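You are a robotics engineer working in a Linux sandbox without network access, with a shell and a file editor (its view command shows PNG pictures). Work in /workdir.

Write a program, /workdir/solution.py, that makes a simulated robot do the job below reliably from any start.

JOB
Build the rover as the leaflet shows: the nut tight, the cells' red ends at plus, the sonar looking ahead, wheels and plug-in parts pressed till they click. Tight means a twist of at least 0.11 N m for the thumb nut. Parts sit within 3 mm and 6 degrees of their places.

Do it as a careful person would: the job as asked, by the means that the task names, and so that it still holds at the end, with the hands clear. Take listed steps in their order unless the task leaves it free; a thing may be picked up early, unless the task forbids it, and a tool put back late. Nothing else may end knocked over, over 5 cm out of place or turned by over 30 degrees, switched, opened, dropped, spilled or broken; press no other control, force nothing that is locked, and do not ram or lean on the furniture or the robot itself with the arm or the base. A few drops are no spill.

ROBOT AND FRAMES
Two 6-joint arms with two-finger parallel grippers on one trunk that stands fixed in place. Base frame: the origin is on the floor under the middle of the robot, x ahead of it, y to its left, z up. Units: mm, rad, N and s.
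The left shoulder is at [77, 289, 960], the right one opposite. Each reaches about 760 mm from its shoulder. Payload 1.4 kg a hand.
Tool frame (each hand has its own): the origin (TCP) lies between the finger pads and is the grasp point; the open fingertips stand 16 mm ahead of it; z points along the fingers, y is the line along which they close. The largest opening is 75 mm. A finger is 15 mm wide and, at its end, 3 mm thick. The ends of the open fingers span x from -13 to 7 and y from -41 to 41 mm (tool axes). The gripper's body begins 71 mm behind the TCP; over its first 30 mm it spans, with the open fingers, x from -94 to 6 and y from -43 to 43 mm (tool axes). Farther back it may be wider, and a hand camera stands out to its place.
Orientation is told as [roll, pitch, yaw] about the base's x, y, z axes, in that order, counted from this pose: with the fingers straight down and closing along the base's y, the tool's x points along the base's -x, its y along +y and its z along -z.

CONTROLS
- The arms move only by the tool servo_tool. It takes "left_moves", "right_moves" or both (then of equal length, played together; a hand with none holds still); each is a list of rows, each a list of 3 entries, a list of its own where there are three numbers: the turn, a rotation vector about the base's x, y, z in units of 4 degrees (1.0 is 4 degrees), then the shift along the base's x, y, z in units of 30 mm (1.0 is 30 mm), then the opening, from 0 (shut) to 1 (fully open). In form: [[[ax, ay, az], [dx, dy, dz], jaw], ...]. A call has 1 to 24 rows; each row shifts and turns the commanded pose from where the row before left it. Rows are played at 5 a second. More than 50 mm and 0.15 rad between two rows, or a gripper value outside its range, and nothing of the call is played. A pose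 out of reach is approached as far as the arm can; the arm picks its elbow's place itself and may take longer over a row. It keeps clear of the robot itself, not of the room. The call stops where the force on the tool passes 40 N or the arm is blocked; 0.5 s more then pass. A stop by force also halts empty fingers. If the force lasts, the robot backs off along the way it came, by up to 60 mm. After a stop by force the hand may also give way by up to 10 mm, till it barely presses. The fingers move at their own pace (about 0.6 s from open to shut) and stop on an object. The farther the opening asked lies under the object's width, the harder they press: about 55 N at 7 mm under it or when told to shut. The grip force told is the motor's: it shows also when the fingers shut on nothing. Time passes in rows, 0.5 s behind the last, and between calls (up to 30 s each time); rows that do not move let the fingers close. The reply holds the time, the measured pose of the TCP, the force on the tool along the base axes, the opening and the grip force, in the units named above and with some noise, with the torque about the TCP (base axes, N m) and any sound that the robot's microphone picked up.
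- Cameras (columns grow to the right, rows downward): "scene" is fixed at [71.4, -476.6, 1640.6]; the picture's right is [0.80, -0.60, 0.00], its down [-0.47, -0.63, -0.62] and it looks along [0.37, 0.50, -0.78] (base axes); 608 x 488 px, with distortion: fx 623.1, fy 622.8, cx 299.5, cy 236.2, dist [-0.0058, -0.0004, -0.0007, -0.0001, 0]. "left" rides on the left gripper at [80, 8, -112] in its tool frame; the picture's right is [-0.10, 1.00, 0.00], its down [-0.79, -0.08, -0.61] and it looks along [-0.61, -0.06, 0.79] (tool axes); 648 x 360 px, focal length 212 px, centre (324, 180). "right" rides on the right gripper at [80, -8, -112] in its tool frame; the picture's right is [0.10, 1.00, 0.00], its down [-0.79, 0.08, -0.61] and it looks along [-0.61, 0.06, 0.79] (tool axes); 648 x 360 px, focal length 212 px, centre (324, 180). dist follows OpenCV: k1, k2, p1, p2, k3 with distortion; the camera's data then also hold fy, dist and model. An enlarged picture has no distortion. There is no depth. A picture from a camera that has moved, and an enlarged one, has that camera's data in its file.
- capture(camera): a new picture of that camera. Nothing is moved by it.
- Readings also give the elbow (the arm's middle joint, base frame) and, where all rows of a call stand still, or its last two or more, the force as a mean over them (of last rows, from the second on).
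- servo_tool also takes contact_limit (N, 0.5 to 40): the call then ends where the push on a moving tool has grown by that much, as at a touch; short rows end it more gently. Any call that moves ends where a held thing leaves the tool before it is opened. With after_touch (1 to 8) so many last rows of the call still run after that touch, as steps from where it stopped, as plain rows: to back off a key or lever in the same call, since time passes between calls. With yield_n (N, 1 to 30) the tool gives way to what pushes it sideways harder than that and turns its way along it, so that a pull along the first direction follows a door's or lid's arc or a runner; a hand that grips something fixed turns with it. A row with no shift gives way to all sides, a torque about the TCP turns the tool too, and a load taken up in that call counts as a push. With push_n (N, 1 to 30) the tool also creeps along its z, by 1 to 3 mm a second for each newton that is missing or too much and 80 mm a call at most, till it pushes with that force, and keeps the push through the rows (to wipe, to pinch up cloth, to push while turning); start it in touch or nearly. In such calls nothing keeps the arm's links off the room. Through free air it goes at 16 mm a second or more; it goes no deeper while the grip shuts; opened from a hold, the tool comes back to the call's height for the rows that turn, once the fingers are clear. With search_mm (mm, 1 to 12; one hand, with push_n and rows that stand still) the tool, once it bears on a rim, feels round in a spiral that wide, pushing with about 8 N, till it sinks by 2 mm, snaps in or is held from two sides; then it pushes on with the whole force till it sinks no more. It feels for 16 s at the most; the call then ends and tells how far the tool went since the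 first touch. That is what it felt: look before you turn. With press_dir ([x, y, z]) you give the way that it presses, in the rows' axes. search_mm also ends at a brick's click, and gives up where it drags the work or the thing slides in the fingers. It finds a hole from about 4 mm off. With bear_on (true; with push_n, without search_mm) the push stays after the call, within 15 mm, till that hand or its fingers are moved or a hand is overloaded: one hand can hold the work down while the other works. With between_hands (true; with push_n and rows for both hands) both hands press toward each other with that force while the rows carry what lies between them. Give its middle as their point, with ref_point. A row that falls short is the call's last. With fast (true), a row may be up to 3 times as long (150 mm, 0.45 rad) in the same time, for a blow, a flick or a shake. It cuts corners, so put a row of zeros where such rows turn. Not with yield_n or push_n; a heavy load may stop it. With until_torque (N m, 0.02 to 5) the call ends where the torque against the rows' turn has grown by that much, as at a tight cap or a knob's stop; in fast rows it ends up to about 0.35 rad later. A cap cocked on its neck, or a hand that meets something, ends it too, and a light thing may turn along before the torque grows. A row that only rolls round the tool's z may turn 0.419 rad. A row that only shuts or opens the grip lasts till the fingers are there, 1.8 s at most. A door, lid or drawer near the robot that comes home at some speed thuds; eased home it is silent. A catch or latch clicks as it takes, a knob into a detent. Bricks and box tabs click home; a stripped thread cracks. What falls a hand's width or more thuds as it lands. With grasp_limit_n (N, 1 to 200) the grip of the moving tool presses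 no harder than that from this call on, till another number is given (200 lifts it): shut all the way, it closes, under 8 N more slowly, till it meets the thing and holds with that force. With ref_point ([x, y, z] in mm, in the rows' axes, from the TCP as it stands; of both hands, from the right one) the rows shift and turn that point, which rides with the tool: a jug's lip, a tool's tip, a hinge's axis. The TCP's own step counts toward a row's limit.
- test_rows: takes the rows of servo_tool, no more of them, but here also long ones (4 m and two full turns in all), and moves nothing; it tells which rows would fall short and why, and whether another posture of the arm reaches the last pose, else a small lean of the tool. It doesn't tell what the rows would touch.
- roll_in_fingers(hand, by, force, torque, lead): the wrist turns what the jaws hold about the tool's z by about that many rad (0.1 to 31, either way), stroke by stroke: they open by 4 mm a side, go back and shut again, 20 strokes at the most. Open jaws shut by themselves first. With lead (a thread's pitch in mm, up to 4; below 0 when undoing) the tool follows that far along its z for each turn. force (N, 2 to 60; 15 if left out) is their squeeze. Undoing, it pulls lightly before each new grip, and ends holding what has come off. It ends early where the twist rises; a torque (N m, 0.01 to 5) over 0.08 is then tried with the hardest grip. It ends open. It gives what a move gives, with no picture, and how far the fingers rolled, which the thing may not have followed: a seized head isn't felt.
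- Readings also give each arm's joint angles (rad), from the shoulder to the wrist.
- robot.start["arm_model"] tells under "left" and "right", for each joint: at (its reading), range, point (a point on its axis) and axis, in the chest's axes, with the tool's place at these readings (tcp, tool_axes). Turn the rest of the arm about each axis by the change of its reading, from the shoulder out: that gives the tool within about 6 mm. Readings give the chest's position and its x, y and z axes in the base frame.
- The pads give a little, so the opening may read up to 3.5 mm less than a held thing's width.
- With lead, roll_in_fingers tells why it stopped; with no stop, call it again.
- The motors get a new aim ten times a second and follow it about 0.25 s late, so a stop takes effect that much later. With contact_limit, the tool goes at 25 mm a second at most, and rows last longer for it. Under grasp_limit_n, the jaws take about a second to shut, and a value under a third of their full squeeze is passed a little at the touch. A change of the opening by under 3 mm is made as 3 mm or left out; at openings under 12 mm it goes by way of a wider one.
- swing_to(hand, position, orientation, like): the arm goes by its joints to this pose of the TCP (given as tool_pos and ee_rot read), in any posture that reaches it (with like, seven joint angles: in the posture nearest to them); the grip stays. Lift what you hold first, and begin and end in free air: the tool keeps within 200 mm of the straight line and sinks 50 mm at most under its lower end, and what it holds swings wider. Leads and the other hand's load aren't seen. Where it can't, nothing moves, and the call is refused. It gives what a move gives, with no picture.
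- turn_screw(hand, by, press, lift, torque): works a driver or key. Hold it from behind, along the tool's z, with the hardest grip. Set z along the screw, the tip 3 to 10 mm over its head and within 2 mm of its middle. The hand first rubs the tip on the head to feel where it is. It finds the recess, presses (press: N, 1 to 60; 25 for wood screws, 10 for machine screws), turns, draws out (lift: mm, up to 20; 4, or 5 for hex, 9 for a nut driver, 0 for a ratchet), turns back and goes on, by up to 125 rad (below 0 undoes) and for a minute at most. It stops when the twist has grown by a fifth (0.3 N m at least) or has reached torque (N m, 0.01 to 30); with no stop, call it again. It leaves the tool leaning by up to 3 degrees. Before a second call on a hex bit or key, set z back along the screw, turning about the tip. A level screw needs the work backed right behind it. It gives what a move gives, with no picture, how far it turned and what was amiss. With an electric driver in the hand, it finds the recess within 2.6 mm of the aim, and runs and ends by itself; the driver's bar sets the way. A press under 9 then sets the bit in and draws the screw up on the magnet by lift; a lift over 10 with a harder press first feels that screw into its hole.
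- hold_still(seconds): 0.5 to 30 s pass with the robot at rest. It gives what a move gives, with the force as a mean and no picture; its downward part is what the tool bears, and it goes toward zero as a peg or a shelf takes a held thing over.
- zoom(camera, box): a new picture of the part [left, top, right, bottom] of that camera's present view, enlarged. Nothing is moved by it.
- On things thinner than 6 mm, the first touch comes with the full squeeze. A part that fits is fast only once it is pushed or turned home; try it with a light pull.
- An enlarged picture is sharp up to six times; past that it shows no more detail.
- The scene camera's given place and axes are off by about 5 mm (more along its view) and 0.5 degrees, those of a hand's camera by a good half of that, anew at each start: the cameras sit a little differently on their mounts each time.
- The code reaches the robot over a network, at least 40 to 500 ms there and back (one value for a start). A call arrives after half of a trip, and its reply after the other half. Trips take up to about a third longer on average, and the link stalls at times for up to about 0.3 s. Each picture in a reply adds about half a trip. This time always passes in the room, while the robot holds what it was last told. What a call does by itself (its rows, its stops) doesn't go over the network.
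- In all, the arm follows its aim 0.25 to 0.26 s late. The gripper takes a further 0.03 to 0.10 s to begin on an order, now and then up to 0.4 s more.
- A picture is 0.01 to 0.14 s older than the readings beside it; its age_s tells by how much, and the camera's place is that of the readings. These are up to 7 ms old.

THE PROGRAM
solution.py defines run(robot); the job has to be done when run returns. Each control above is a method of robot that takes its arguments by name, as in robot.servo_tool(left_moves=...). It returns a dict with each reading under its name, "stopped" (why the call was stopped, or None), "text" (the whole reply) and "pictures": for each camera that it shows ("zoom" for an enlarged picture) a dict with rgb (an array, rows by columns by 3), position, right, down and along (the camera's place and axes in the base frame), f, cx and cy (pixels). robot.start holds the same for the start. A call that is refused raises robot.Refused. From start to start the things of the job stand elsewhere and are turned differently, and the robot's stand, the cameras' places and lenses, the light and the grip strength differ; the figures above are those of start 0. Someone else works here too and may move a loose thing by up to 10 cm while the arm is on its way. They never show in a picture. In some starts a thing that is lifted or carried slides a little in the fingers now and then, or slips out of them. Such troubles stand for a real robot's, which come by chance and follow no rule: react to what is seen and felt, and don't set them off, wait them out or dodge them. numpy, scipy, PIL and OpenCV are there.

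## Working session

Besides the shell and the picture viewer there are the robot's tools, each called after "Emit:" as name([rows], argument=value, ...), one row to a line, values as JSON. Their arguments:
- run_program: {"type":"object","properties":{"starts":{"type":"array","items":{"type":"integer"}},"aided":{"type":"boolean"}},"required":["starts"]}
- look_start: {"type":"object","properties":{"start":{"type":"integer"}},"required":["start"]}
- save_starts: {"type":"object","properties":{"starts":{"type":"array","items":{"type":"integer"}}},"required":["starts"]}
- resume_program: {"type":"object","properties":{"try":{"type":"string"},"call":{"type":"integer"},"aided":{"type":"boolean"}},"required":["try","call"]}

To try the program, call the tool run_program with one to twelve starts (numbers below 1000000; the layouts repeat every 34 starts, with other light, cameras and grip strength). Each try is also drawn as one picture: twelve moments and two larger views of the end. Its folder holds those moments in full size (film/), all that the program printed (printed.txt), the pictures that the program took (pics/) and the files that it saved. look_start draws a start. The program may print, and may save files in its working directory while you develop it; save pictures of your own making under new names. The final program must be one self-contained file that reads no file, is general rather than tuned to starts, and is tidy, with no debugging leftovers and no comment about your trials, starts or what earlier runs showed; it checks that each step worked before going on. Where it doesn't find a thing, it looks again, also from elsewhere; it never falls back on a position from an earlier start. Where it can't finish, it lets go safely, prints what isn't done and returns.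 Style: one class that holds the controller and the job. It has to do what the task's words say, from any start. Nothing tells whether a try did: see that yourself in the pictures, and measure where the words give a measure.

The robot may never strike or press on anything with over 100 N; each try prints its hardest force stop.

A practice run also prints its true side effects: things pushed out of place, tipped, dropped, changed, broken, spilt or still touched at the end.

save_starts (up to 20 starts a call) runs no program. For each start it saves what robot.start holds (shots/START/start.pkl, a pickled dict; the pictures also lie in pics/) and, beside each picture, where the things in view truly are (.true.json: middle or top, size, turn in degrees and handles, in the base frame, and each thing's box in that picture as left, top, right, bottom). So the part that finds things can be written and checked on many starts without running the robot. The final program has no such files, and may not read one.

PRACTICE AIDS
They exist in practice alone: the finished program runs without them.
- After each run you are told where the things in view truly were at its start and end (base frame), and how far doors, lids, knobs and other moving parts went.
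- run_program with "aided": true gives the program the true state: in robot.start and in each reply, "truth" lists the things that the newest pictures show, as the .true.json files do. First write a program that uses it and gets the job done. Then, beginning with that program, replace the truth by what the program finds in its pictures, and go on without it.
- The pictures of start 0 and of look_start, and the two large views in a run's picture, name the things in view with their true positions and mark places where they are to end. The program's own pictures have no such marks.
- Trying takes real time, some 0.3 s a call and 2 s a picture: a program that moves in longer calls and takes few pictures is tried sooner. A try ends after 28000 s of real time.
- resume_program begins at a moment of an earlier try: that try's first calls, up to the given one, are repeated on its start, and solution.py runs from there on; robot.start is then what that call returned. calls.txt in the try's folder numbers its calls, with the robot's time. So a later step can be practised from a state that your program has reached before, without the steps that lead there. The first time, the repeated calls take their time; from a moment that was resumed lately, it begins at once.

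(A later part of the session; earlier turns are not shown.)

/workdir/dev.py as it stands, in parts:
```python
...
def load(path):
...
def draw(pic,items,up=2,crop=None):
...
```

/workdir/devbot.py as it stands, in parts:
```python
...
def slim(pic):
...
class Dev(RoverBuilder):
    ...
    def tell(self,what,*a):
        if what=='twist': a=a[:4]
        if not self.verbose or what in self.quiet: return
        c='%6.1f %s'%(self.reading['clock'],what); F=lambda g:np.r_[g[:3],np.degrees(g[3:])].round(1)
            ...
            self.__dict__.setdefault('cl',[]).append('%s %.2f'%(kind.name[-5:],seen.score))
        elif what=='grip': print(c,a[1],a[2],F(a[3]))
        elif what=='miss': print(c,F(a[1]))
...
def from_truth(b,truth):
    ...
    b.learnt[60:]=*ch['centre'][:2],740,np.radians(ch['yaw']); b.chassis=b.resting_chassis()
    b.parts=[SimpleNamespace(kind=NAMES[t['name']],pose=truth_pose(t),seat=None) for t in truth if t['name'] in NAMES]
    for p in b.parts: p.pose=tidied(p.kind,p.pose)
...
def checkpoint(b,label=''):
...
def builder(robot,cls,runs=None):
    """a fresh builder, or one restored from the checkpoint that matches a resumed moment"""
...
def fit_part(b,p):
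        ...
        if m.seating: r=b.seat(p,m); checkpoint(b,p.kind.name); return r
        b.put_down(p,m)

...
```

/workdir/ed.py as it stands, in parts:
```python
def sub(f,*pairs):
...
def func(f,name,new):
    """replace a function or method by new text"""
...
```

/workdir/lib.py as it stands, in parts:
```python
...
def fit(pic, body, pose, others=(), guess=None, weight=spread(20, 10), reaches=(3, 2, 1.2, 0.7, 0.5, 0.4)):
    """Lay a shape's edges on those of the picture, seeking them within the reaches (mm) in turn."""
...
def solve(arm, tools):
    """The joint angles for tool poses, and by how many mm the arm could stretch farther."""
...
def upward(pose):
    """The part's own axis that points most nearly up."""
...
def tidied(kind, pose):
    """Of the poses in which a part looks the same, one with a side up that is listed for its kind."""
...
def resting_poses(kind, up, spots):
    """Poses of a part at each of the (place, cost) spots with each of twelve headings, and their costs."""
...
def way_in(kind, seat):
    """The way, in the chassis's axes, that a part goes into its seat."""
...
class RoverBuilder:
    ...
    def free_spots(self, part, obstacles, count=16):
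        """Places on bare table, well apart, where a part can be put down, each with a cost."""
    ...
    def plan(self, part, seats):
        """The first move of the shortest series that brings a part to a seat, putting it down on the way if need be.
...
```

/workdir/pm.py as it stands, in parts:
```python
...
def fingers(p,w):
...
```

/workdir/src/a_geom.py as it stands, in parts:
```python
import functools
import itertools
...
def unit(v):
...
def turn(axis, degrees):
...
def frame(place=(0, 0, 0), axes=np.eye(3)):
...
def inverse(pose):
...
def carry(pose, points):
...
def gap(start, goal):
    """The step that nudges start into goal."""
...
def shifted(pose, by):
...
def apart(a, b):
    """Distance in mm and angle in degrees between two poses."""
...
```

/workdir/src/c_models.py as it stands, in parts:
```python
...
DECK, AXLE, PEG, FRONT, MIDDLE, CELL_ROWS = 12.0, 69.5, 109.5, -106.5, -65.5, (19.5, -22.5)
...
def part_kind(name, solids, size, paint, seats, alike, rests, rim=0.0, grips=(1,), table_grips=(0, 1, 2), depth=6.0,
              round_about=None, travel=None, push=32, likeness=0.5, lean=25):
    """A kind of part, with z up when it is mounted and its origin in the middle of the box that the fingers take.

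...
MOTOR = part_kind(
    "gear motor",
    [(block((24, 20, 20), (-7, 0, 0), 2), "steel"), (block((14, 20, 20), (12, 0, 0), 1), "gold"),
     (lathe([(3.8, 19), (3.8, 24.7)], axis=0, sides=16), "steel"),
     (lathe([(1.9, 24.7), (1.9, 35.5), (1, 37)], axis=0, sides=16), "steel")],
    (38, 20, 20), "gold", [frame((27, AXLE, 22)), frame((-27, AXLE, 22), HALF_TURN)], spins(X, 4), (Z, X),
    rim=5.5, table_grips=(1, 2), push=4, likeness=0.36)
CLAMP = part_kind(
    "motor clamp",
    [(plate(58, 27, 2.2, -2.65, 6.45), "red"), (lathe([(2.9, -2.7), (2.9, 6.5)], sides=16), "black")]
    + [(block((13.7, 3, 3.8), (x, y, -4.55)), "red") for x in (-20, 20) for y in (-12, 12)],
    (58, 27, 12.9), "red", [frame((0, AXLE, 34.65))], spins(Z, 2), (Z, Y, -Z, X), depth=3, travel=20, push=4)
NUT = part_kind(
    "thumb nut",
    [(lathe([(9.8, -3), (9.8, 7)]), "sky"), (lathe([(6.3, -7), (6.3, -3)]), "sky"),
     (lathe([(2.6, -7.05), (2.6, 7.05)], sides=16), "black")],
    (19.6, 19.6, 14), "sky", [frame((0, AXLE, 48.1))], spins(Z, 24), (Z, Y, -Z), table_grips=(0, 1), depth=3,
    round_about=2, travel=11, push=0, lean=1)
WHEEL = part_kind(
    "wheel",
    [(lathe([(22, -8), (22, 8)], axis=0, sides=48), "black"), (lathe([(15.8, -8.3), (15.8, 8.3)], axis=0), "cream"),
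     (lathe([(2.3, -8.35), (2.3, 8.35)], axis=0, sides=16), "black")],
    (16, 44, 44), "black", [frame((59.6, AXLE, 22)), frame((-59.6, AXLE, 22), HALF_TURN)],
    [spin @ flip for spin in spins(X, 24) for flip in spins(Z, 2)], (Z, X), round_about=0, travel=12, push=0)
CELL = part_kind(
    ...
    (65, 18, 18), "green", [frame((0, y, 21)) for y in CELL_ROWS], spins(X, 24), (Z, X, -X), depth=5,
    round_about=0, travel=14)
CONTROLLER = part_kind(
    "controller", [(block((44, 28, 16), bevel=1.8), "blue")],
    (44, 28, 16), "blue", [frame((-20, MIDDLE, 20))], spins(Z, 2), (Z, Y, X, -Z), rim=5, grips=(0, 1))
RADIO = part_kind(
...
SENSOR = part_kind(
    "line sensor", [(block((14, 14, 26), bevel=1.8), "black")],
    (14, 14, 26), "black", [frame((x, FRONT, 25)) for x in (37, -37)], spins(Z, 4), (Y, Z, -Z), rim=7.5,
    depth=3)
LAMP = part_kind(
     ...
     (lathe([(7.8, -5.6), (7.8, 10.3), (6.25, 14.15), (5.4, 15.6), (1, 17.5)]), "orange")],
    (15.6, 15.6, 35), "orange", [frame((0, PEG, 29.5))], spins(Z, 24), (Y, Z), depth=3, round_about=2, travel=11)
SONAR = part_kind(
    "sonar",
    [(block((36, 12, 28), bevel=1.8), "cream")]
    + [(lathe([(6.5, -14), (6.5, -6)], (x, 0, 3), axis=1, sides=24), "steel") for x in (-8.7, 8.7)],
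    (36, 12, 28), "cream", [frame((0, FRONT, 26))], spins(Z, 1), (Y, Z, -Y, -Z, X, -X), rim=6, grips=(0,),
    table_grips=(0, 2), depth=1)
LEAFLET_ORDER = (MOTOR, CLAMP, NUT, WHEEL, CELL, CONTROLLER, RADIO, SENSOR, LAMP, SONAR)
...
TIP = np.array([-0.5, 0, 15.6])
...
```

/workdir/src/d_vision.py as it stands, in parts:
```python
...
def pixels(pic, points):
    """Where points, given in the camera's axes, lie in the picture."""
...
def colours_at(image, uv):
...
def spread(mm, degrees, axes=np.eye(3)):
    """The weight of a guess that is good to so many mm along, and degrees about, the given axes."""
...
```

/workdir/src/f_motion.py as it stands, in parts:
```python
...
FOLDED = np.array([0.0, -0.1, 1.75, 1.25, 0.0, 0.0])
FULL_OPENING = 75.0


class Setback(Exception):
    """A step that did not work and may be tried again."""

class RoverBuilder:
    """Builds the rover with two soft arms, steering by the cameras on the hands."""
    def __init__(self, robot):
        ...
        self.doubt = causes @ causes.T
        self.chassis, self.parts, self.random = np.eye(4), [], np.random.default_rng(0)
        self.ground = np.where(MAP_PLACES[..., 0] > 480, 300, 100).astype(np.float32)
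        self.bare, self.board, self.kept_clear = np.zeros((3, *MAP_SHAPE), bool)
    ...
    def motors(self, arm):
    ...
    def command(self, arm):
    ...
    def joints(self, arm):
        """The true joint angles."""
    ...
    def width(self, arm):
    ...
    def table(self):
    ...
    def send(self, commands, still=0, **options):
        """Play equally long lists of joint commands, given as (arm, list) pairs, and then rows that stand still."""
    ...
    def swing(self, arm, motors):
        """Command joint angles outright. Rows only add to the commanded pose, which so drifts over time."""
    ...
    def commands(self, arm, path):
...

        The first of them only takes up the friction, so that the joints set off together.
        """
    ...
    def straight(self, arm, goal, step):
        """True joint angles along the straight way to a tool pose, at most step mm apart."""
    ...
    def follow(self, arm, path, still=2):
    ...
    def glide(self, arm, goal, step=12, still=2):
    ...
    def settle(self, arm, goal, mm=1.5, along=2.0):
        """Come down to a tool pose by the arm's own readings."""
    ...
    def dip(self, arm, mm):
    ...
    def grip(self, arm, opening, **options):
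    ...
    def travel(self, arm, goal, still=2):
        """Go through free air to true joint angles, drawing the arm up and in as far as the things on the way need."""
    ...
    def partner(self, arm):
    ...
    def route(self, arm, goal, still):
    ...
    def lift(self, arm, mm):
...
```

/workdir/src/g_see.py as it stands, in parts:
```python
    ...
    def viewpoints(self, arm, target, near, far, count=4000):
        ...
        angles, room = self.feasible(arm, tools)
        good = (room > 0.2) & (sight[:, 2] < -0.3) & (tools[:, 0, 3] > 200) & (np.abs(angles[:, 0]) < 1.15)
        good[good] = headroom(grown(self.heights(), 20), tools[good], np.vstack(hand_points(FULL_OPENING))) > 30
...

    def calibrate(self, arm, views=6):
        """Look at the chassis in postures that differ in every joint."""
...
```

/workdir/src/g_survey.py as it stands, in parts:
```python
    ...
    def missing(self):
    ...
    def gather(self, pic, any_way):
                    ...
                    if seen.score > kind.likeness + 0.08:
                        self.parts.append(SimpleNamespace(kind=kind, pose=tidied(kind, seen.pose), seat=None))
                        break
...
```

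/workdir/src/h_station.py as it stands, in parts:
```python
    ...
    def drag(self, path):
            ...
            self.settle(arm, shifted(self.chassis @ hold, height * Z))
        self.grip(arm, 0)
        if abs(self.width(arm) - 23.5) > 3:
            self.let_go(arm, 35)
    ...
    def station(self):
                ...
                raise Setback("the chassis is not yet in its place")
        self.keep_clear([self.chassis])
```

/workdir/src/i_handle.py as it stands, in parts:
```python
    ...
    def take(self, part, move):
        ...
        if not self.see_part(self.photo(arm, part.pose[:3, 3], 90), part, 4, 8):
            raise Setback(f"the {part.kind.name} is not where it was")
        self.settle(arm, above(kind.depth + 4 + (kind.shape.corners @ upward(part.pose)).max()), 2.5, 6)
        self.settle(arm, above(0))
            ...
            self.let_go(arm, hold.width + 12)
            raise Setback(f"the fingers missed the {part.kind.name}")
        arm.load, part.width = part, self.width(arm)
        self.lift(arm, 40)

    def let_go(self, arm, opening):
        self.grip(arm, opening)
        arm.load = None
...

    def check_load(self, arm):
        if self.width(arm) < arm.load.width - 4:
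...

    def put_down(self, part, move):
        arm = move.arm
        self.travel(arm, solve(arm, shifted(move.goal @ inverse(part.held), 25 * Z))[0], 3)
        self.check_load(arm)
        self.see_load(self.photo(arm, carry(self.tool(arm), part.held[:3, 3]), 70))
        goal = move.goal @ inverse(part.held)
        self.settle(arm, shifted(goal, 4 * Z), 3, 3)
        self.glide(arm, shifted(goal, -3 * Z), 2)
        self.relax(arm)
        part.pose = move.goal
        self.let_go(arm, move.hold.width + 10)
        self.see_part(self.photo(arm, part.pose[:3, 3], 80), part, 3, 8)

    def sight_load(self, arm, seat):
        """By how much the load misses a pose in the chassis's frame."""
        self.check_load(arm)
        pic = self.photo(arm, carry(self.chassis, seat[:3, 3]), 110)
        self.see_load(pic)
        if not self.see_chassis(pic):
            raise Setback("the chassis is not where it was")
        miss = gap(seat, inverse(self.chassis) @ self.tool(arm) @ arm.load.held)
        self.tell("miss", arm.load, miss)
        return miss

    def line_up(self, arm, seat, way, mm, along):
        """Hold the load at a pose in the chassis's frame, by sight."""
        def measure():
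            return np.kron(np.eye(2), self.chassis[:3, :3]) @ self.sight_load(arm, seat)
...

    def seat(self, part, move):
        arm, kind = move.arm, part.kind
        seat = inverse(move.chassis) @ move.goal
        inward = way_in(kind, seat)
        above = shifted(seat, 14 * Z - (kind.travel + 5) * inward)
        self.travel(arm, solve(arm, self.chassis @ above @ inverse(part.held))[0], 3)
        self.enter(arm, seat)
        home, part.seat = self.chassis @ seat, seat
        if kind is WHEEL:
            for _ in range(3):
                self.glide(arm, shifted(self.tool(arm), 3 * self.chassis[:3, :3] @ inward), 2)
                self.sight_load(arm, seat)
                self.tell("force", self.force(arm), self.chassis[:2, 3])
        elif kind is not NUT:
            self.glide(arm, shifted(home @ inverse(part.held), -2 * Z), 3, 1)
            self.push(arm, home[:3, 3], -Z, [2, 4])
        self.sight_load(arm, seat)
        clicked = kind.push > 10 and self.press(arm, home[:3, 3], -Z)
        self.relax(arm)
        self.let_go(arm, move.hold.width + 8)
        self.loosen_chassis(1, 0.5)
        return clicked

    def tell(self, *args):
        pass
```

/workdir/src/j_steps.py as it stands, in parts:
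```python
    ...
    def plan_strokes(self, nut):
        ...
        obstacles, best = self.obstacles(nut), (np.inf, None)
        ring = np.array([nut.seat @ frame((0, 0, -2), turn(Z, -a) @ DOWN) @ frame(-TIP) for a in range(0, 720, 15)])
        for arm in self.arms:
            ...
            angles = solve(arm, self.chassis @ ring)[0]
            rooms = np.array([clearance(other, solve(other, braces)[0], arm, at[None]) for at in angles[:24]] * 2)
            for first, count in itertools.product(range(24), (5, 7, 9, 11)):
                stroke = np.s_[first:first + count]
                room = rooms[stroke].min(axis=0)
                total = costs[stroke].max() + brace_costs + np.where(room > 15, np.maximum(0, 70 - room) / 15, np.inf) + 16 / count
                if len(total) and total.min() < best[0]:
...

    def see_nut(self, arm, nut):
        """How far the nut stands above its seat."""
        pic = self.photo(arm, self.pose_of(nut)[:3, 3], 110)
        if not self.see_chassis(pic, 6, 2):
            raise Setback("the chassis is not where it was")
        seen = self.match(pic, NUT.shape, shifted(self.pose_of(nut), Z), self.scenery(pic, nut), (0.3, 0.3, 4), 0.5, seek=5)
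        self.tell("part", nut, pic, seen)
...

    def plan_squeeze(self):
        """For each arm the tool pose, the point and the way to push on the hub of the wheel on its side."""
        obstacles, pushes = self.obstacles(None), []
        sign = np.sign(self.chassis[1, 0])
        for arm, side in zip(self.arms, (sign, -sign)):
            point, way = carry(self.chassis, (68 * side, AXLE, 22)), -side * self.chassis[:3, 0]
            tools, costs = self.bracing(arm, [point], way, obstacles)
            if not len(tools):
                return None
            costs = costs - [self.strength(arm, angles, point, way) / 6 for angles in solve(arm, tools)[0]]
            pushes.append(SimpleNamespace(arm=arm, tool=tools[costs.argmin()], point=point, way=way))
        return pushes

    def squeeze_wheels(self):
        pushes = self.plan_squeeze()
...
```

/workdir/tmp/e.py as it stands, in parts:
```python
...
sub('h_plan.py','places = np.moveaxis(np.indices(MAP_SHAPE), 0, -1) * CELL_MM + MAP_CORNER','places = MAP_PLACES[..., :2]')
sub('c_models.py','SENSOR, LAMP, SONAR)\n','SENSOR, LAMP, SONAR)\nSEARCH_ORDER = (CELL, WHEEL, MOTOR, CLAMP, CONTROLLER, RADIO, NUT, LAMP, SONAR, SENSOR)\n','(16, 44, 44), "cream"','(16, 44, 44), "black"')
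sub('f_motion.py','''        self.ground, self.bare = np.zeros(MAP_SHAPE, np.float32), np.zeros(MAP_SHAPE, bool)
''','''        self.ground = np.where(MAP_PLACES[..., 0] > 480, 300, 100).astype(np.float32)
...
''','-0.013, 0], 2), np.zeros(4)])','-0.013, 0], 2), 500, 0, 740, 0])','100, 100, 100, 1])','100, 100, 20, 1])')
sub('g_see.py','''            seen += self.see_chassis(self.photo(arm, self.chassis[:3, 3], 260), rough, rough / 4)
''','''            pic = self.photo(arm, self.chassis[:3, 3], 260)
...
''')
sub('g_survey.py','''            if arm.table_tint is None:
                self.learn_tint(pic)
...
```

View /tmp/m.png

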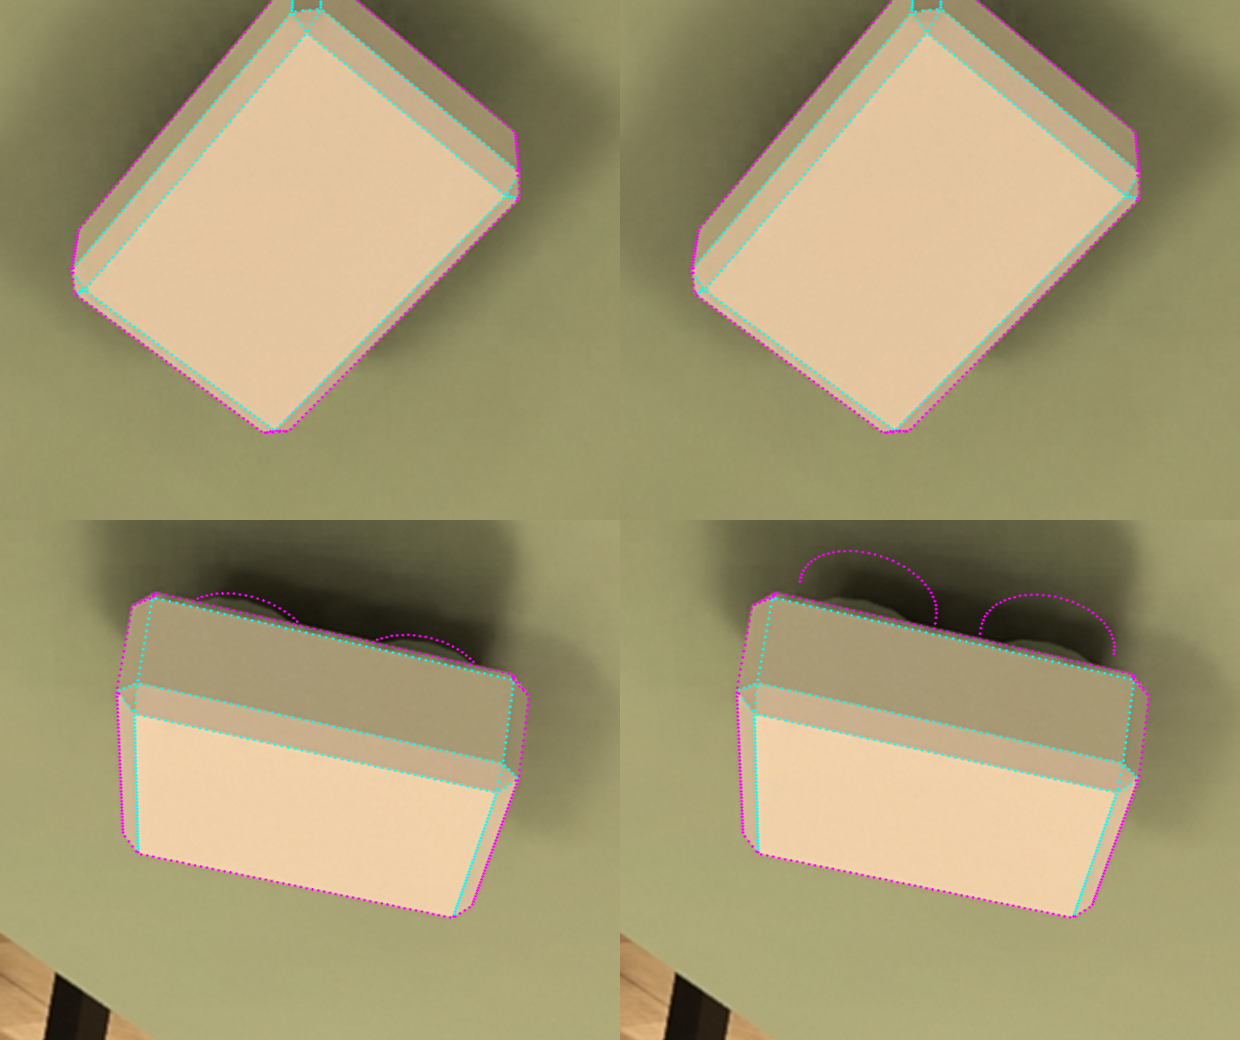

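```bash
cd /workdir && python3 - <<'E'
from ed import *
# ---- handling
func('i_handle.py','put_down','''
    def put_down(self, part, move):
        arm = move.arm
        self.travel(arm, solve(arm, shifted(move.goal @ inverse(part.held), 25 * Z))[0], 3)
        self.check_load(arm)
        self.see_load(self.photo(arm, carry(self.tool(arm), part.held[:3, 3]), 70))
        goal = move.goal @ inverse(part.held)
        self.settle(arm, shifted(goal, 4 * Z), 3, 3)
        self.glide(arm, shifted(goal, -3 * Z), 2)
        self.push(arm, move.goal[:3, 3], -Z, [1, 2])
        self.relax(arm)
        part.pose = move.goal
        self.let_go(arm, part.width + 11)
        if not self.see_part(self.photo(arm, part.pose[:3, 3], 80), part, 3, 8):
            self.lose(part, "is not where it was put")

    def set_aside(self, arm):
        """Put a load down on the table much as it is held."""
        part = arm.load
        obstacles, pose = self.obstacles(part), self.tool(arm) @ part.held
        poses, costs = resting_poses(part.kind, upward(pose), self.free_spots(part, obstacles))
        poses = poses.reshape(-1, 4, 4)
        costs = costs.ravel() + self.costs(arm, poses @ inverse(part.held), part.width + 8, obstacles)
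        if np.isinf(costs.min()):
            raise Setback(f"there is no room to put the {part.kind.name} down")
        self.put_down(part, SimpleNamespace(arm=arm, goal=poses[costs.argmin()]))
''')
func('i_handle.py','check_load','''
    def lose(self, part, how):
        self.parts.remove(part)
        self.lost_at = self.pose_of(part)[:3, 3]
        raise Setback(f"the {part.kind.name} {how}")

    def check_load(self, arm):
        if self.width(arm) < arm.load.width - 4:
            part, arm.load = arm.load, None
            part.pose = self.tool(arm) @ part.held
            self.lose(part, "slipped out of the fingers")
''')
sub('i_handle.py','''            raise Setback(f"the {part.kind.name} is not where it was")
''','''            self.lose(part, "is not where it was")
''','''            raise Setback(f"the fingers missed the {part.kind.name}")
''','''            self.lose(part, "was missed by the fingers")
''','''        self.lift(arm, 40)

    def let_go''','''        self.lift(arm, 40)
        self.check_load(arm)

    def let_go''','''        self.grip(arm, 0)
        self.tell("grip"''','''        self.grip(arm, 0, grasp_limit_n=200)
        self.tell("grip"''')
func('i_handle.py','sight_load','''
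    def sight_load(self, arm, seat):
        """By how much the load misses a pose in the chassis's frame."""
        self.check_load(arm)
        if not self.see_load(self.sight_chassis(arm, carry(self.chassis, seat[:3, 3]), span=110)):
            raise Setback(f"the {arm.load.kind.name} has turned in the fingers")
        miss = gap(seat, inverse(self.chassis) @ self.tool(arm) @ arm.load.held)
        self.tell("miss", arm.load, miss)
        return miss
''')
func('i_handle.py','press','''
    def pulse(self, pushes, force):
        """Push with each arm at its point and let off again, all in one call so that none is found blocked."""
        ramp = np.interp(range(1, 12), (0, 5, 8, 11), (4, force, force, 4))
        self.heard = ""
        self.send([(push.arm, push.base + np.outer(ramp, push.per_newton)) for push in pushes], 1)
        self.tell("pulse", force, self.heard)
        return "snap" in self.heard

    def loaded(self, arm, point, way):
        return SimpleNamespace(arm=arm, base=self.motors(arm), per_newton=self.pushing(arm, self.joints(arm), point, way))

    def press(self, arm, point, least):
        """Push down at a point, harder each time, till there is a snap."""
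        push = self.loaded(arm, point, -Z)
        snapped = any(self.pulse([push], force) for force in range(least, 50, 4))
        self.relax(arm)
        return snapped
''')
func('i_handle.py','seat','''
    def seat(self, part, move):
        """Put the load in its seat, and press it home if it is one that clicks."""
        arm, kind = move.arm, part.kind
        seat = inverse(move.chassis) @ move.goal
        inward = way_in(kind, seat)
        above = shifted(seat, 14 * Z - (kind.travel + 5) * inward)
        self.travel(arm, solve(arm, self.chassis @ above @ inverse(part.held))[0], 3)
        self.enter(arm, seat)
        home, part.seat, part.fast = self.chassis @ seat, seat, kind in (MOTOR, CLAMP)
        if kind is WHEEL:
            self.glide(arm, shifted(self.tool(arm), 8 * self.chassis[:3, :3] @ inward), 2)
        elif kind is not NUT:
            self.glide(arm, shifted(home @ inverse(part.held), -2 * Z), 3, 1)
            self.push(arm, home[:3, 3], -Z, [2, 4])
        self.sight_load(arm, seat)
        if kind.push:
            part.fast = self.press(arm, home[:3, 3], kind.push)
        self.relax(arm)
        self.let_go(arm, part.width + 8)
        self.loosen_chassis(1, 0.5)
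        self.inspect(self.sight_chassis(arm, home[:3, 3]), part)

    def inspect(self, pic, part):
        """Check that a part is in its seat, and note how far it stands proud of that."""
        kind, inward, home = part.kind, way_in(part.kind, part.seat), self.pose_of(part)
        proud = 0 if part.fast else 4 if kind in (NUT, WHEEL) else 2
        seen = self.match(pic, kind.shape, self.chassis @ shifted(part.seat, -proud * inward), self.scenery(pic, part),
                          0.7 + (proud + 1) * np.abs(inward), 2.5, self.chassis[:3, :3], seek=3 + proud)
        miss = gap(part.seat, inverse(self.chassis) @ seen.pose)
        part.proud = -miss[:3] @ inward
        self.tell("inspect", part, pic, seen, miss)
        if seen.score < 0.8 * kind.likeness or np.linalg.norm(np.cross(miss[:3], inward)) > 3.5 or part.proud > kind.travel - 1:
            self.lose(part, "is not in its seat")
''')
sub('c_models.py','travel=None, push=32,','travel=None, push=0,',', push=4','',', push=0, lean=1',', lean=1','travel=12, push=0','travel=12',
'round_about=0, travel=14)','round_about=0, travel=14, push=12)','rim=5, grips=(0, 1))','rim=5, grips=(0, 1), push=16)',
'''rim=7.5,
    depth=3)''','''rim=7.5,
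    depth=3, push=12)''','round_about=2, travel=11)\nSONAR','round_about=2, travel=11,\n    push=12)\nSONAR','table_grips=(0, 2), depth=1)','table_grips=(0, 2), depth=1, push=12)')
sub('g_survey.py','''SimpleNamespace(kind=kind, pose=tidied(kind, seen.pose), seat=None)''','''Part(kind, tidied(kind, seen.pose))''')
sub('f_motion.py','''class RoverBuilder:''','''@dataclasses.dataclass(eq=False)
class Part:
    """A part with its pose on the table, its seat on the chassis, or its pose and width between the fingers."""

    kind: SimpleNamespace
    pose: np.ndarray
    seat: np.ndarray = None
    fast: bool = False
    proud: float = 0.0
    ends_told: bool = False
    held: np.ndarray = None
    taken: np.ndarray = None
    width: float = 0.0


class RoverBuilder:''','''self.chassis, self.parts, self.random = np.eye(4), [], np.random.default_rng(0)''','''self.chassis, self.parts, self.lost_at, self.random = np.eye(4), [], None, np.random.default_rng(0)''')
sub('a_geom.py','import functools','import dataclasses\nimport functools')
# ---- steps
func('j_steps.py','stroke','''
    def stroke(self, arm, poses, firm):
        """Take the nut at the first of the poses and turn it through the others; gives the highest twist.

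        A light grip slips before the thread can come to harm. A firm one goes in small steps, and ends once the nut is tight.
        """
        if np.greater(apart(self.tool(arm), self.chassis @ poses[0]), (9, 15)).any():
            self.lift(arm, 25)
            self.route(arm, solve(arm, shifted(self.chassis @ poses[0], 25 * Z))[0], 2)
        self.settle(arm, self.chassis @ poses[0], 1.5, 1.5)
        self.grip(arm, 0, grasp_limit_n=200 if firm else 10)
        shift = gap(self.chassis @ poses[0], self.tool(arm))[:3] * (1, 1, 0) - 2 * Z
        path, twist = solve(arm, np.array([shifted(self.chassis @ pose, shift) for pose in poses]))[0], 0
        for done in range(1, len(path)) if firm else [len(path) - 1]:
            self.follow(arm, path[done if firm else 1:done + 1], 1)
            twist = max(twist, self.twist(arm))
            if twist > TIGHT:
                break
        self.tell("twist", firm, done, round(twist, 2), self.width(arm), self.heard)
        self.grip(arm, 38)
        self.swing(arm, self.motors(arm))
        self.follow(arm, solve(arm, np.array([shifted(self.chassis @ pose, 2 * Z) for pose in poses[:done][::-1]]))[0], 2)
        return twist

    def tighten(self, nut):
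        """Run the nut down and tighten it with one hand, while the other keeps the chassis from turning along."""
        arm, poses, brace = self.plan_strokes(nut)
        other, twist, stiff = self.partner(arm), 0, 0
        self.hold_down(other, brace)
        arm.opening = 38.0
        self.route(arm, solve(arm, shifted(self.chassis @ poses[0], 25 * Z))[0], 2)
        for _ in range(360 // len(poses)):
            height = self.see_nut(arm, nut)
            self.tell("height", round(height, 1), self.chassis[:2, 3])
            twist = self.stroke(arm, poses, height < 0.3 or twist > 0.1)
            stiff += twist > 0.17 and height < 1
            if stiff > 2 or (stiff and twist > TIGHT):
                nut.fast = self.see_nut(arm, nut) < 1
                break
        self.lift(arm, 45)
        self.relax(other)
        self.lift(other, 45)
        if not nut.fast:
            raise Setback("the nut is not tight")
''')
func('j_steps.py','see_nut','''
    def see_nut(self, arm, nut):
        """How far the nut stands above its seat."""
        self.inspect(self.sight_chassis(arm, self.pose_of(nut)[:3, 3], 5, 2, 110), nut)
        return nut.proud
''')
sub('j_steps.py','for a in range(0, 720, 15)]','for a in range(0, 720, 10)]','for at in angles[:24]] * 2)','for at in angles[:36]] * 2)',
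'itertools.product(range(24), (5, 7, 9, 11))','itertools.product(range(36), (7, 10, 13, 16))',
'np.where(room > 15, np.maximum(0, 70 - room) / 15, np.inf) + 16 / count','np.where(room > 25, np.maximum(0, 70 - room) / 15, np.inf) + 24 / count')
sub('f_motion.py','FULL_OPENING = 75.0','FULL_OPENING = 75.0\nTIGHT = 0.24')
func('j_steps.py','plan_squeeze','''
    def plan_squeeze(self):
        """For each arm the tool's pose on the chassis, and the way, to push on the hub of the wheel on its side."""
        obstacles, pushes = self.obstacles(None), []
        for arm, side in zip(self.arms, np.sign(self.chassis[1, 0]) * np.array([1, -1])):
            point, way = carry(self.chassis, (68 * side, AXLE, 22)), -side * self.chassis[:3, 0]
            tools, costs = self.bracing(arm, [point], way, obstacles)
            if not len(tools):
                raise Setback("there is no room to press the wheels")
            costs = costs - [self.strength(arm, angles, point, way) / 6 for angles in solve(arm, tools)[0]]
            pushes.append((arm, inverse(self.chassis) @ tools[costs.argmin()], way))
        return pushes
''')
func('j_steps.py','squeeze_wheels','''
    def squeeze_wheels(self, wheels):
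        """Press both wheels home at once, each hand holding against the other."""
        hubs = self.plan_squeeze()

        def move_both(mm, up, step):
            self.together([self.straight(arm, shifted(self.chassis @ tool, mm * way + up * Z), step) for arm, tool, way in hubs])

        for arm, tool, way in hubs:
            arm.opening = 0.0
            self.route(arm, solve(arm, shifted(self.chassis @ tool, 40 * Z - 35 * way))[0], 3)
            self.see_chassis(self.photo(arm, carry(self.chassis, (0, AXLE - 30, DECK)), 150), 5, 2)
            self.settle(arm, shifted(self.chassis @ tool, -18 * way), 1.5, 1.5)
        move_both(2, 0, 3)
        pushes = [self.loaded(arm, carry(self.tool(arm), TIP), way - 0.1 * Z) for arm, _, way in hubs]
        force = next((force for force in range(16, 57, 4) if self.pulse(pushes, force)), 0)
        if force:
            self.pulse(pushes, force + 5)
        self.send([(arm, np.linspace(self.command(arm), self.motors(arm), 5)[1:]) for arm in self.arms], 1)
        move_both(-30, 40, 8)
        self.loosen_chassis(3, 2)
        self.route(self.arms[0], self.arms[0].home, 0)
        arm = self.look_down(carry(self.chassis, (0, AXLE, 22)))
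        for wheel in wheels:
            wheel.fast = True
            self.inspect(self.sight_chassis(arm, self.pose_of(wheel)[:3, 3], 5, 2), wheel)
            wheel.fast = wheel.proud < (1.0 if force else 0.5)
        if not all(wheel.fast for wheel in wheels):
            raise Setback("a wheel is not pressed home")

    def press_home(self, part):
        """Press a part that stands proud of its seat with the fingertips."""
        top = self.pose_of(part)[:3, 3] + part.kind.size[2] / 2 * Z
        options = [(arm, *self.bracing(arm, [top], -Z, self.obstacles(None))) for arm in self.arms]
        options = [(costs[0] + np.linalg.norm(top - arm.root) / 100, arm, tools[0]) for arm, tools, costs in options if len(tools)]
        if not options:
            raise Setback(f"there is no room to press the {part.kind.name}")
        _, arm, tool = min(options, key=lambda option: option[0])
        tool, arm.opening = inverse(self.chassis) @ tool, 5.0
        self.travel(arm, solve(arm, shifted(self.chassis @ tool, 30 * Z))[0], 3)
        self.sight_chassis(arm, top)
        self.settle(arm, shifted(self.chassis @ tool, 7 * Z), 1, 2)
        self.dip(arm, 9)
        snapped = self.press(arm, top, part.kind.push)
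        self.lift(arm, 45)
        self.inspect(self.sight_chassis(arm, top), part)
        part.fast = snapped or part.proud < 0.6
        if not part.fast:
            raise Setback(f"the {part.kind.name} does not click")
''')
func('j_steps.py','together','''
    def together(self, paths):
        """Follow a path of true joint angles with each arm at the same time."""
        commands = [np.array(self.commands(arm, path)) for arm, path in zip(self.arms, paths)]
        rows = np.arange(max(map(len, commands)))
        self.send([(arm, angles[np.minimum(rows, len(angles) - 1)]) for arm, angles in zip(self.arms, commands)], 2)
''')
sub('g_see.py','''    def calibrate(self''','''    def look_from(self, target, near, far, merit):
        """Bring a camera to where it sees a target from the way, of those it can, that has the most merit; gives the arm."""
        options = []
        for arm in self.arms:
            angles, cameras = self.viewpoints(arm, target, near, far)
            marks = (merit(unit(cameras[:, :3, 3] - target)) - 0.06 * np.abs(angles - self.joints(arm)).max(axis=1)
                     - np.linalg.norm(cameras[:, :3, 3] - target, axis=1) / 2000)
            options += [(marks.max(), arm, angles[marks.argmax()])] if len(marks) else []
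        if not options:
            raise Setback("a place on the table cannot be looked at")
        _, arm, angles = max(options, key=lambda option: option[0])
        self.travel(arm, angles, 3)
        return arm

    def look_down(self, target):
        return self.look_from(target, 170, 420, lambda ways: ways[:, 2])

    def calibrate(self''','''(tools[:, 0, 3] > 200)''','''(tools[:, 0, 3] > 230)''')
open('src/k_job.py','w').write('''
    # ------------------------------------------------------------ the job

    def tell_ends(self, part):
        """Find the top of a line sensor by its label, and that of the sonar by how high its eyes sit."""
        axes, twin = part.pose[:3, :3], frame(axes=turn(Y, 180))
        arm = self.look_from(part.pose[:3, 3], 140, 400, lambda ways: np.minimum(np.abs(ways @ axes[:, 2]), 0.8)
                             - (part.kind is SONAR) * 0.6 * ways @ axes[:, 1])
        pic = self.photo(arm, part.pose[:3, 3], 70)
        if not self.see_part(pic, part, 4, 8):
            self.lose(part, "is not where it was")
        local = inverse(pic.pose) @ part.pose
        if part.kind is SENSOR:
            end, steps = np.sign(inverse(local)[2, 3]), np.linspace(-4, 4, 9)
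            face = carry(local, [[(x, y, 13 * end) for x in steps] for y in steps])
            dark, bright = np.percentile(colours_at(pic.rgb, pixels(pic, face)).mean(axis=-1), (15, 90))
            marks, part.ends_told = (end * (bright - 1.5 * dark - 10), 0), True
        else:
            marks = [fit(pic, SONAR.shape, pose, self.scenery(pic, part), None, spread(0.5, 1), (1.0, 0.7)).metal
                     for pose in (local, local @ twin)]
            part.ends_told = abs(axes[2, 2]) > 0.7
        self.tell("ends", part, pic, marks)
        if marks[1] > marks[0]:
            part.pose = part.pose @ twin

    def mount_part(self, part):
        """Bring a part to a free seat of its kind, by way of as many new grips as it needs."""
        taken = [other.seat[:3, 3] for other in self.parts if other.seat is not None]
        seats = [seat for seat in part.kind.seats if not any(np.allclose(seat[:3, 3], place, atol=1) for place in taken)]
        for _ in range(7):
            if part.kind in (SENSOR, SONAR) and not part.ends_told:
                self.tell_ends(part)
            move = self.plan(part, seats)
            self.tell("plan", part, move)
            self.take(part, move)
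            if move.seating:
                return self.seat(part, move)
            self.put_down(part, move)
        raise Setback(f"the {part.kind.name} cannot be brought to its seat")

    def search(self):
        """Look for the missing parts from many places, beginning where the last one was lost."""
        places = [np.array([x, y, self.table()]) for x in (340, 480, 620) for y in range(-450, 451, 180)]
        near = self.chassis[:3, 3] if self.lost_at is None else np.r_[self.lost_at[:2], self.table()]
        for place in [near, near] + sorted(places, key=lambda place: np.linalg.norm(place - near)):
            if not self.missing():
                return self.chart()
            slant = Z + 0.5 * unit(self.random.normal(size=3))
            self.scan(self.look_from(place, 240, 520, lambda ways: ways @ slant), self.lost_at is not None)
        self.chart()
        if self.missing():
            self.lost_at = near
            raise Setback(f"a {self.missing()[0].name} is nowhere to be seen")

    def recover(self):
        """After a setback: get the hands free and clear, and see where the chassis is."""
        for arm in self.arms:
            self.relax(arm)
        for arm in self.arms:
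            if arm.load and (arm.load.seat is not None or self.width(arm) < arm.load.width - 4):
                if arm.load.seat is None:
                    self.check_load(arm)
                self.let_go(arm, arm.load.width + 8)
            elif self.tool(arm)[2, 3] < self.table() + 70:
                if not arm.load and self.width(arm) > arm.opening + 5:
                    self.grip(arm, self.width(arm) + 9)
                self.lift(arm, 45)
        for arm in self.arms:
            if arm.load:
                self.set_aside(arm)
        try:
            self.sight_chassis(self.look_down(self.chassis[:3, 3]), self.chassis[:3, 3], 8, 3, 220)
        except Setback:
            self.find_chassis()
            self.stationed = False

    def get_ready(self):
        """Find the chassis, learn how each arm errs, and survey the table."""
        for arm in self.arms:
            self.swing(arm, self.motors(arm))
        self.find_chassis()
        for arm in self.arms:
            self.overlook(arm, 420, self.chassis[1, 3] + np.sign(arm.root[1]) * 200)
            if not (self.learn_mount(arm) and self.calibrate(arm)):
                raise Setback(f"the {arm.side} camera does not show the chassis well")
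        self.survey()
        self.ready = True

    def next_step(self):
        """What is to be done next in the leaflet's order, as words and a call; None once the rover is built."""
        if not self.ready:
            return "find the parts", self.get_ready
        if self.missing():
            return f"find the {self.missing()[0].name}", self.search
        if not self.stationed:
            return "bring the chassis within reach", self.station
        for kind in LEAFLET_ORDER:
            parts = [part for part in self.parts if part.kind is kind]
            proud = [part for part in parts if part.seat is not None and not part.fast]
            loose = [part for part in parts if part.seat is None]
            if proud and kind.push:
                return f"press the {kind.name} home", functools.partial(self.press_home, proud[0])
            if loose:
                return f"mount the {kind.name}", functools.partial(self.mount_part, min(loose, key=lambda part: part.pose[0, 3]))
            if proud and kind is NUT:
                return "tighten the thumb nut", functools.partial(self.tighten, proud[0])
            if proud:
                return "press the wheels home", functools.partial(self.squeeze_wheels, parts)
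        return None

    def build(self):
        setbacks, shaken = collections.Counter(), False
        while step := self.next_step():
            words, call = step
            if setbacks[words] > 5 or setbacks.total() > 30:
                break
            try:
                if shaken:
                    shaken = False
                    if self.ready:
                        self.recover()
                    continue
                self.tell("step", words)
                call()
            except Setback as setback:
                print(f"Setback ({words}): {setback}.")
                setbacks[words], shaken = setbacks[words] + 1, True
        self.retire()
        print(f"Not done: {step[0]}, and what follows that in the leaflet." if step else "The rover is built.")

    def retire(self):
        """Let go of what is held, and draw both arms back."""
        for arm in self.arms:
            for action in (self.set_aside,) * bool(arm.load) + (lambda arm: self.route(arm, arm.home, 2),):
                with contextlib.suppress(Setback):
                    action(arm)
''')
sub('a_geom.py','import dataclasses','import collections\nimport contextlib\nimport dataclasses')
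sub('f_motion.py','''        self.ground = np.where''','''        self.ready = self.stationed = False
        self.ground = np.where''')
sub('h_station.py','''        self.keep_clear([self.chassis])
''','''        self.keep_clear([self.chassis])
        self.stationed = True
''')
s=open('devbot.py').read()
s=s.replace("""        elif what=='grip':""","""        elif what=='step': checkpoint(self,'%.0f %s'%(self.reading['clock'],a[0]))
        elif what=='plan': m=a[1]; print(c,a[0].kind.name,m.arm.side,'SEAT' if m.seating else m.goal[:2,3].round(),np.round(m.hold.tilts),m.hold.width)
        elif what=='ends':
            print(c,np.round(a[2],1)); self.n+=1; cv2.imwrite('v%03d_ends.png'%self.n,a[1].rgb[...,::-1].astype(np.uint8)); pickle.dump((a[0].pose,slim(a[1])),open('v%03d_ends.pkl'%self.n,'wb'))
        elif what=='inspect':
            part,pic,seen,miss=a; print(c,part.kind.name,'%.2f'%seen.score,seen.count,F(miss))
            import dev; self.n+=1; cv2.imwrite('v%03d_%s.jpg'%(self.n,what),dev.draw(pic,[(part.kind.shape,seen.local)]+self.scenery(pic,part),1))
        elif what=='grip':""").replace("        if what=='twist': a=a[:4]\n","")
s=s.replace("SimpleNamespace(kind=NAMES[t['name']],pose=truth_pose(t),seat=None)","Part(NAMES[t['name']],truth_pose(t))")
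open('devbot.py','w').write(s)
E
python3 build.py; python3 --version
cat > solution.py <<'E'
import sys; sys.path.insert(0,'/workdir')
from devbot import *
@guarded
def run(robot):
    b,fresh=builder(robot,Dev); b.heard=''; b.quiet=('load',)
    b.parts=[Part(p.kind,p.pose,p.seat,p.seat is not None) for p in b.parts]; b.ready=b.stationed=True; b.lost_at=None; b.kept_clear=b.bare&False
    b.build()
E
```

```text
Python 3.13.15
```

Emit:
resume_program(try="042_start26", call=720)

```text
refused: call: 1 to 719 in that try
```

Emit:
resume_program(try="042_start26", call=719)

```text
start 26: the program ran to its end; ended at 1752 s after 228 calls; force stops 0; side effects: none; picture: runs/043_start26/film.png
truly, at the start (base frame, mm): rover chassis middle [458.0, -83.0, 766.0], turned 109.0 degrees; gear motor middle [311.0, 108.0, 750.0], turned -126.0 degrees; gear motor middle [323.0, -219.0, 750.0], turned -95.0 degrees; motor clamp middle [474.0, 382.0, 746.0], turned -2.0 degrees; rover wheel middle [472.0, 180.0, 768.0], turned -168.0 degrees; round cell middle [440.0, 132.0, 755.0], turned -78.0 degrees; line sensor middle [276.0, -63.0, 747.0], turned 108.0 degrees; rover wheel middle [489.0, 102.0, 768.0], turned -168.0 degrees; round cell middle [401.0, 123.0, 755.0], turned -78.0 degrees; line sensor middle [407.0, -288.0, 747.0], turned 57.0 degrees; thumb nut middle [569.0, 45.0, 747.0], turned -1.0 degrees; rover controller middle [288.0, -288.0, 748.0], turned -89.0 degrees; radio module middle [314.0, -347.0, 748.0], turned 126.0 degrees; sonar module middle [547.0, -428.0, 750.0], turned 53.0 degrees; tail lamp middle [284.0, -127.0, 748.0], turned -123.0 degrees; small propeller middle [305.0, 545.0, 746.0], turned -86.0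 degrees
truly, at the end (base frame, mm): rover chassis middle [435.0, -76.0, 766.0], turned 99.0 degrees; gear motor middle [373.0, -123.0, 762.0], turned 103.0 degrees; gear motor middle [361.0, -53.0, 762.0], turned 99.0 degrees; motor clamp middle [367.0, -87.0, 774.0], turned -81.0 degrees; rover wheel middle [377.0, -146.0, 762.0], turned 10.0 degrees; round cell middle [416.0, -80.0, 761.0], turned 100.0 degrees; line sensor middle [550.0, -95.0, 765.0], turned 99.0 degrees; rover wheel middle [358.0, -29.0, 762.0], turned 9.0 degrees; round cell middle [458.0, -73.0, 761.0], turned 99.0 degrees; line sensor middle [407.0, -288.0, 747.0], turned 57.0 degrees; thumb nut middle [367.0, -88.0, 788.0], turned -60.0 degrees; rover controller middle [503.0, -86.0, 761.0], turned -81.0 degrees; radio module middle [495.0, -35.0, 760.0], turned 99.0 degrees; sonar module middle [547.0, -428.0, 750.0], turned 53.0 degrees; tail lamp middle [284.0, -127.0, 748.0], turned -123.0 degrees; small propeller middle [305.0, 545.0, 746.0], turned -86.0 degrees

1399.3 miss [ 0.6  1.6 -2.8  0.2 -1.1 -0.1]
1401.9 miss [ -1.6   2.5  -5.    0.6 -10.9  -0.3]
1404.3 miss [-3.3  1.6  2.7 -1.3 -0.8 -0.5]
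1406.7 miss [-0.5  3.2 -2.7 -0.5 -3.3  0.2]
1408.9 miss [  2.9 -11.2  20.3  -4.8  -0.7  -0.3]
1412.0 miss [-0.1  4.7 -3.7  0.2 -0.9  0.1]
1414.7 miss [-1.1  2.9 -3.1 -1.  -0.1  0.1]
1420.5 miss [-0.6  6.7 -2.8  0.3  0.2 -0. ]
1420.5 force [-0.8 -1.1  5.4] [454.73 -72.71]
1424.5 miss [-0.8  6.9  4.7 -0.6 -2.7 -1. ]
1428.2 pulse 12 
1431.5 pulse 16 
1434.7 pulse 20 
1437.8 pulse 24 
1441.0 pulse 28 
Setback (mount the line sensor): stopped in row 6 (right hand): the arm was blocked; the commanded pose is now the measured one.
CK 804 1456 press the line sensor home
Setback (press the line sensor home): the chassis is not where it was.
CK 834 1508 bring the chassis within reach
1507.5 station [453.65 -73.82] 102.36154720571822 []
CK 834 1508 press the line sensor home
1529.9 pulse 12 
1533.1 pulse 16 
1536.3 pulse 20 
1539.4 pulse 24 
1542.5 pulse 28 
1545.9 pulse 32 
Setback (press the line sensor home): stopped in row 9 (right hand): the arm was blocked (hand on something outside); the commanded pose is now the measured one.
CK 858 1560 press the line sensor home
1573.3 pulse 12 
1576.5 pulse 16 
1579.6 pulse 20 
1582.8 pulse 24 
1585.9 pulse 28 
1589.5 pulse 32 
Setback (press the line sensor home): stopped in row 9 (right hand): the arm was blocked (hand on something outside); the commanded pose is now the measured one.
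CK 879 1603 press the line sensor home
1619.7 pulse 12 
1622.8 pulse 16 
1626.0 pulse 20 
1629.1 pulse 24 
1632.3 pulse 28 
1635.4 pulse 32 
Setback (press the line sensor home): stopped in row 9 (right hand): the arm was blocked (hand on something outside); the commanded pose is now the measured one.
CK 901 1649 press the line sensor home
1668.8 pulse 12 
1671.9 pulse 16 
1675.1 pulse 20 
1678.2 pulse 24 
1681.4 pulse 28 
1684.5 pulse 32 
1688.3 pulse 36 
Setback (press the line sensor home): stopped in row 7 (right hand): the arm was blocked (hand on something outside); the commanded pose is now the measured one.
CK 926 1702 press the line sensor home
1717.5 pulse 12 
1720.6 pulse 16 
1723.8 pulse 20 
1726.9 pulse 24 
1730.1 pulse 28 
1733.2 pulse 32 
1737.1 pulse 36 
Setback (press the line sensor home): stopped in row 7 (right hand): the arm was blocked (hand on something outside); the commanded pose is now the measured one.
Not done: press the line sensor home, and what follows that in the leaflet.
```

```bash
cd /workdir && head -50 runs/043_start26/printed.txt; grep -A3 -B1 "inspect" runs/043_start26/printed.txt | head; ls runs/043_start26
```

```text
from /workdir/runs/042_start26/ck_720_1310.2.pkl 1309.8
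CK 720 1310 mount the line sensor
1323.3 part line sensor 0.76 371 [ 3.2 -0.5  0.1  0.3 -0.3  0.3]
1323.3 ends [-66.9   0. ]
1323.3 plan line sensor left [327.  43.] [51. 39.] 14.0
1328.2 part line sensor 0.72 279 [-2.8  2.3 -1.4  0.   0.2 -0.5]
1334.1 part line sensor 0.48 157 [ 2.1  1.5 -1.2 -0.  -0.1 -0.7]
1336.9 grip 14.0 13.3 [ 0.6  0.   1.2  0.  -0.4 -0. ]
1356.3 part line sensor 0.74 265 [-1.2 -0.3 -1.7 -0.  -0.  -0. ]
1356.3 plan line sensor right SEAT [6. 6.] 14.0
1369.8 part line sensor 0.90 349 [ 0.8 -3.   1.6 -0.1  0.3 -0.5]
1377.7 part line sensor 0.76 357 [-1.4  2.3  0.8  0.1  0.1  0.4]
1382.4 grip 14.0 13.3 [-0.8  0.  -1.1  0.   0.3 -0. ]
1392.0 miss [-2.2  3.3 16.5  1.   0.2 -0.2]
1394.0 miss [-0.8  4.2 -4.   1.4 -1.1 -0. ]
1396.7 miss [-0.3  4.6 -4.6  1.4 -0.7 -0.1]
1399.3 miss [ 0.6  1.6 -2.8  0.2 -1.1 -0.1]
1401.9 miss [ -1.6   2.5  -5.    0.6 -10.9  -0.3]
1404.3 miss [-3.3  1.6  2.7 -1.3 -0.8 -0.5]
1406.7 miss [-0.5  3.2 -2.7 -0.5 -3.3  0.2]
1408.9 miss [  2.9 -11.2  20.3  -4.8  -0.7  -0.3]
1412.0 miss [-0.1  4.7 -3.7  0.2 -0.9  0.1]
1414.7 miss [-1.1  2.9 -3.1 -1.  -0.1  0.1]
1420.5 miss [-0.6  6.7 -2.8  0.3  0.2 -0. ]
1420.5 force [-0.8 -1.1  5.4] [454.73 -72.71]
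1424.5 miss [-0.8  6.9  4.7 -0.6 -2.7 -1. ]
1428.2 pulse 12 
1431.5 pulse 16 
1434.7 pulse 20 
1437.8 pulse 24 
1441.0 pulse 28 
Setback (mount the line sensor): stopped in row 6 (right hand): the arm was blocked; the commanded pose is now the measured one.
CK 804 1456 press the line sensor home
Setback (press the line sensor home): the chassis is not where it was.
CK 834 1508 bring the chassis within reach
1507.5 station [453.65 -73.82] 102.36154720571822 []
CK 834 1508 press the line sensor home
1529.9 pulse 12 
1533.1 pulse 16 
1536.3 pulse 20 
1539.4 pulse 24 
1542.5 pulse 28 
1545.9 pulse 32 
Setback (press the line sensor home): stopped in row 9 (right hand): the arm was blocked (hand on something outside); the commanded pose is now the measured one.
CK 858 1560 press the line sensor home
1573.3 pulse 12 
1576.5 pulse 16 
1579.6 pulse 20 
1582.8 pulse 24 
1585.9 pulse 28 
calls.txt
ck_720_1309.8.pkl
ck_804_1456.2.pkl
ck_834_1507.5.pkl
ck_858_1559.6.pkl
ck_879_1603.4.pkl
ck_901_1649.2.pkl
ck_926_1701.9.pkl
film
film.png
pics
printed.txt
solution.py
v060_part.jpg
v061_ends.pkl
v061_ends.png
v062_part.jpg
v063_part.jpg
v064_part.jpg
v065_part.jpg
v066_part.jpg
```

```bash
cd /workdir && ls runs/043_start26/pics/*.png | wc -l; ls runs/043_start26/pics/*.png | head -30 | tr '\n' ' '; python3 mont.py /tmp/m.png 3 500 $(ls runs/043_start26/pics/*.png | head -21 | tail -18)
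```

```text
41
runs/043_start26/pics/785_zoom.png runs/043_start26/pics/788_zoom.png runs/043_start26/pics/793_zoom.png runs/043_start26/pics/798_zoom.png runs/043_start26/pics/805_zoom.png runs/043_start26/pics/810_zoom.png runs/043_start26/pics/815_zoom.png runs/043_start26/pics/822_zoom.png runs/043_start26/pics/824_zoom.png runs/043_start26/pics/826_zoom.png runs/043_start26/pics/828_zoom.png runs/043_start26/pics/830_zoom.png runs/043_start26/pics/832_zoom.png runs/043_start26/pics/835_zoom.png runs/043_start26/pics/837_zoom.png runs/043_start26/pics/839_zoom.png runs/043_start26/pics/841_zoom.png runs/043_start26/pics/845_zoom.png runs/043_start26/pics/848_zoom.png runs/043_start26/pics/864_zoom.png runs/043_start26/pics/865_zoom.png runs/043_start26/pics/868_zoom.png runs/043_start26/pics/869_zoom.png runs/043_start26/pics/875_zoom.png runs/043_start26/pics/876_zoom.png runs/043_start26/pics/882_zoom.png runs/043_start26/pics/883_zoom.png runs/043_start26/pics/888_zoom.png runs/043_start26/pics/889_zoom.png runs/043_start26/pics/890_zoom.png 
```

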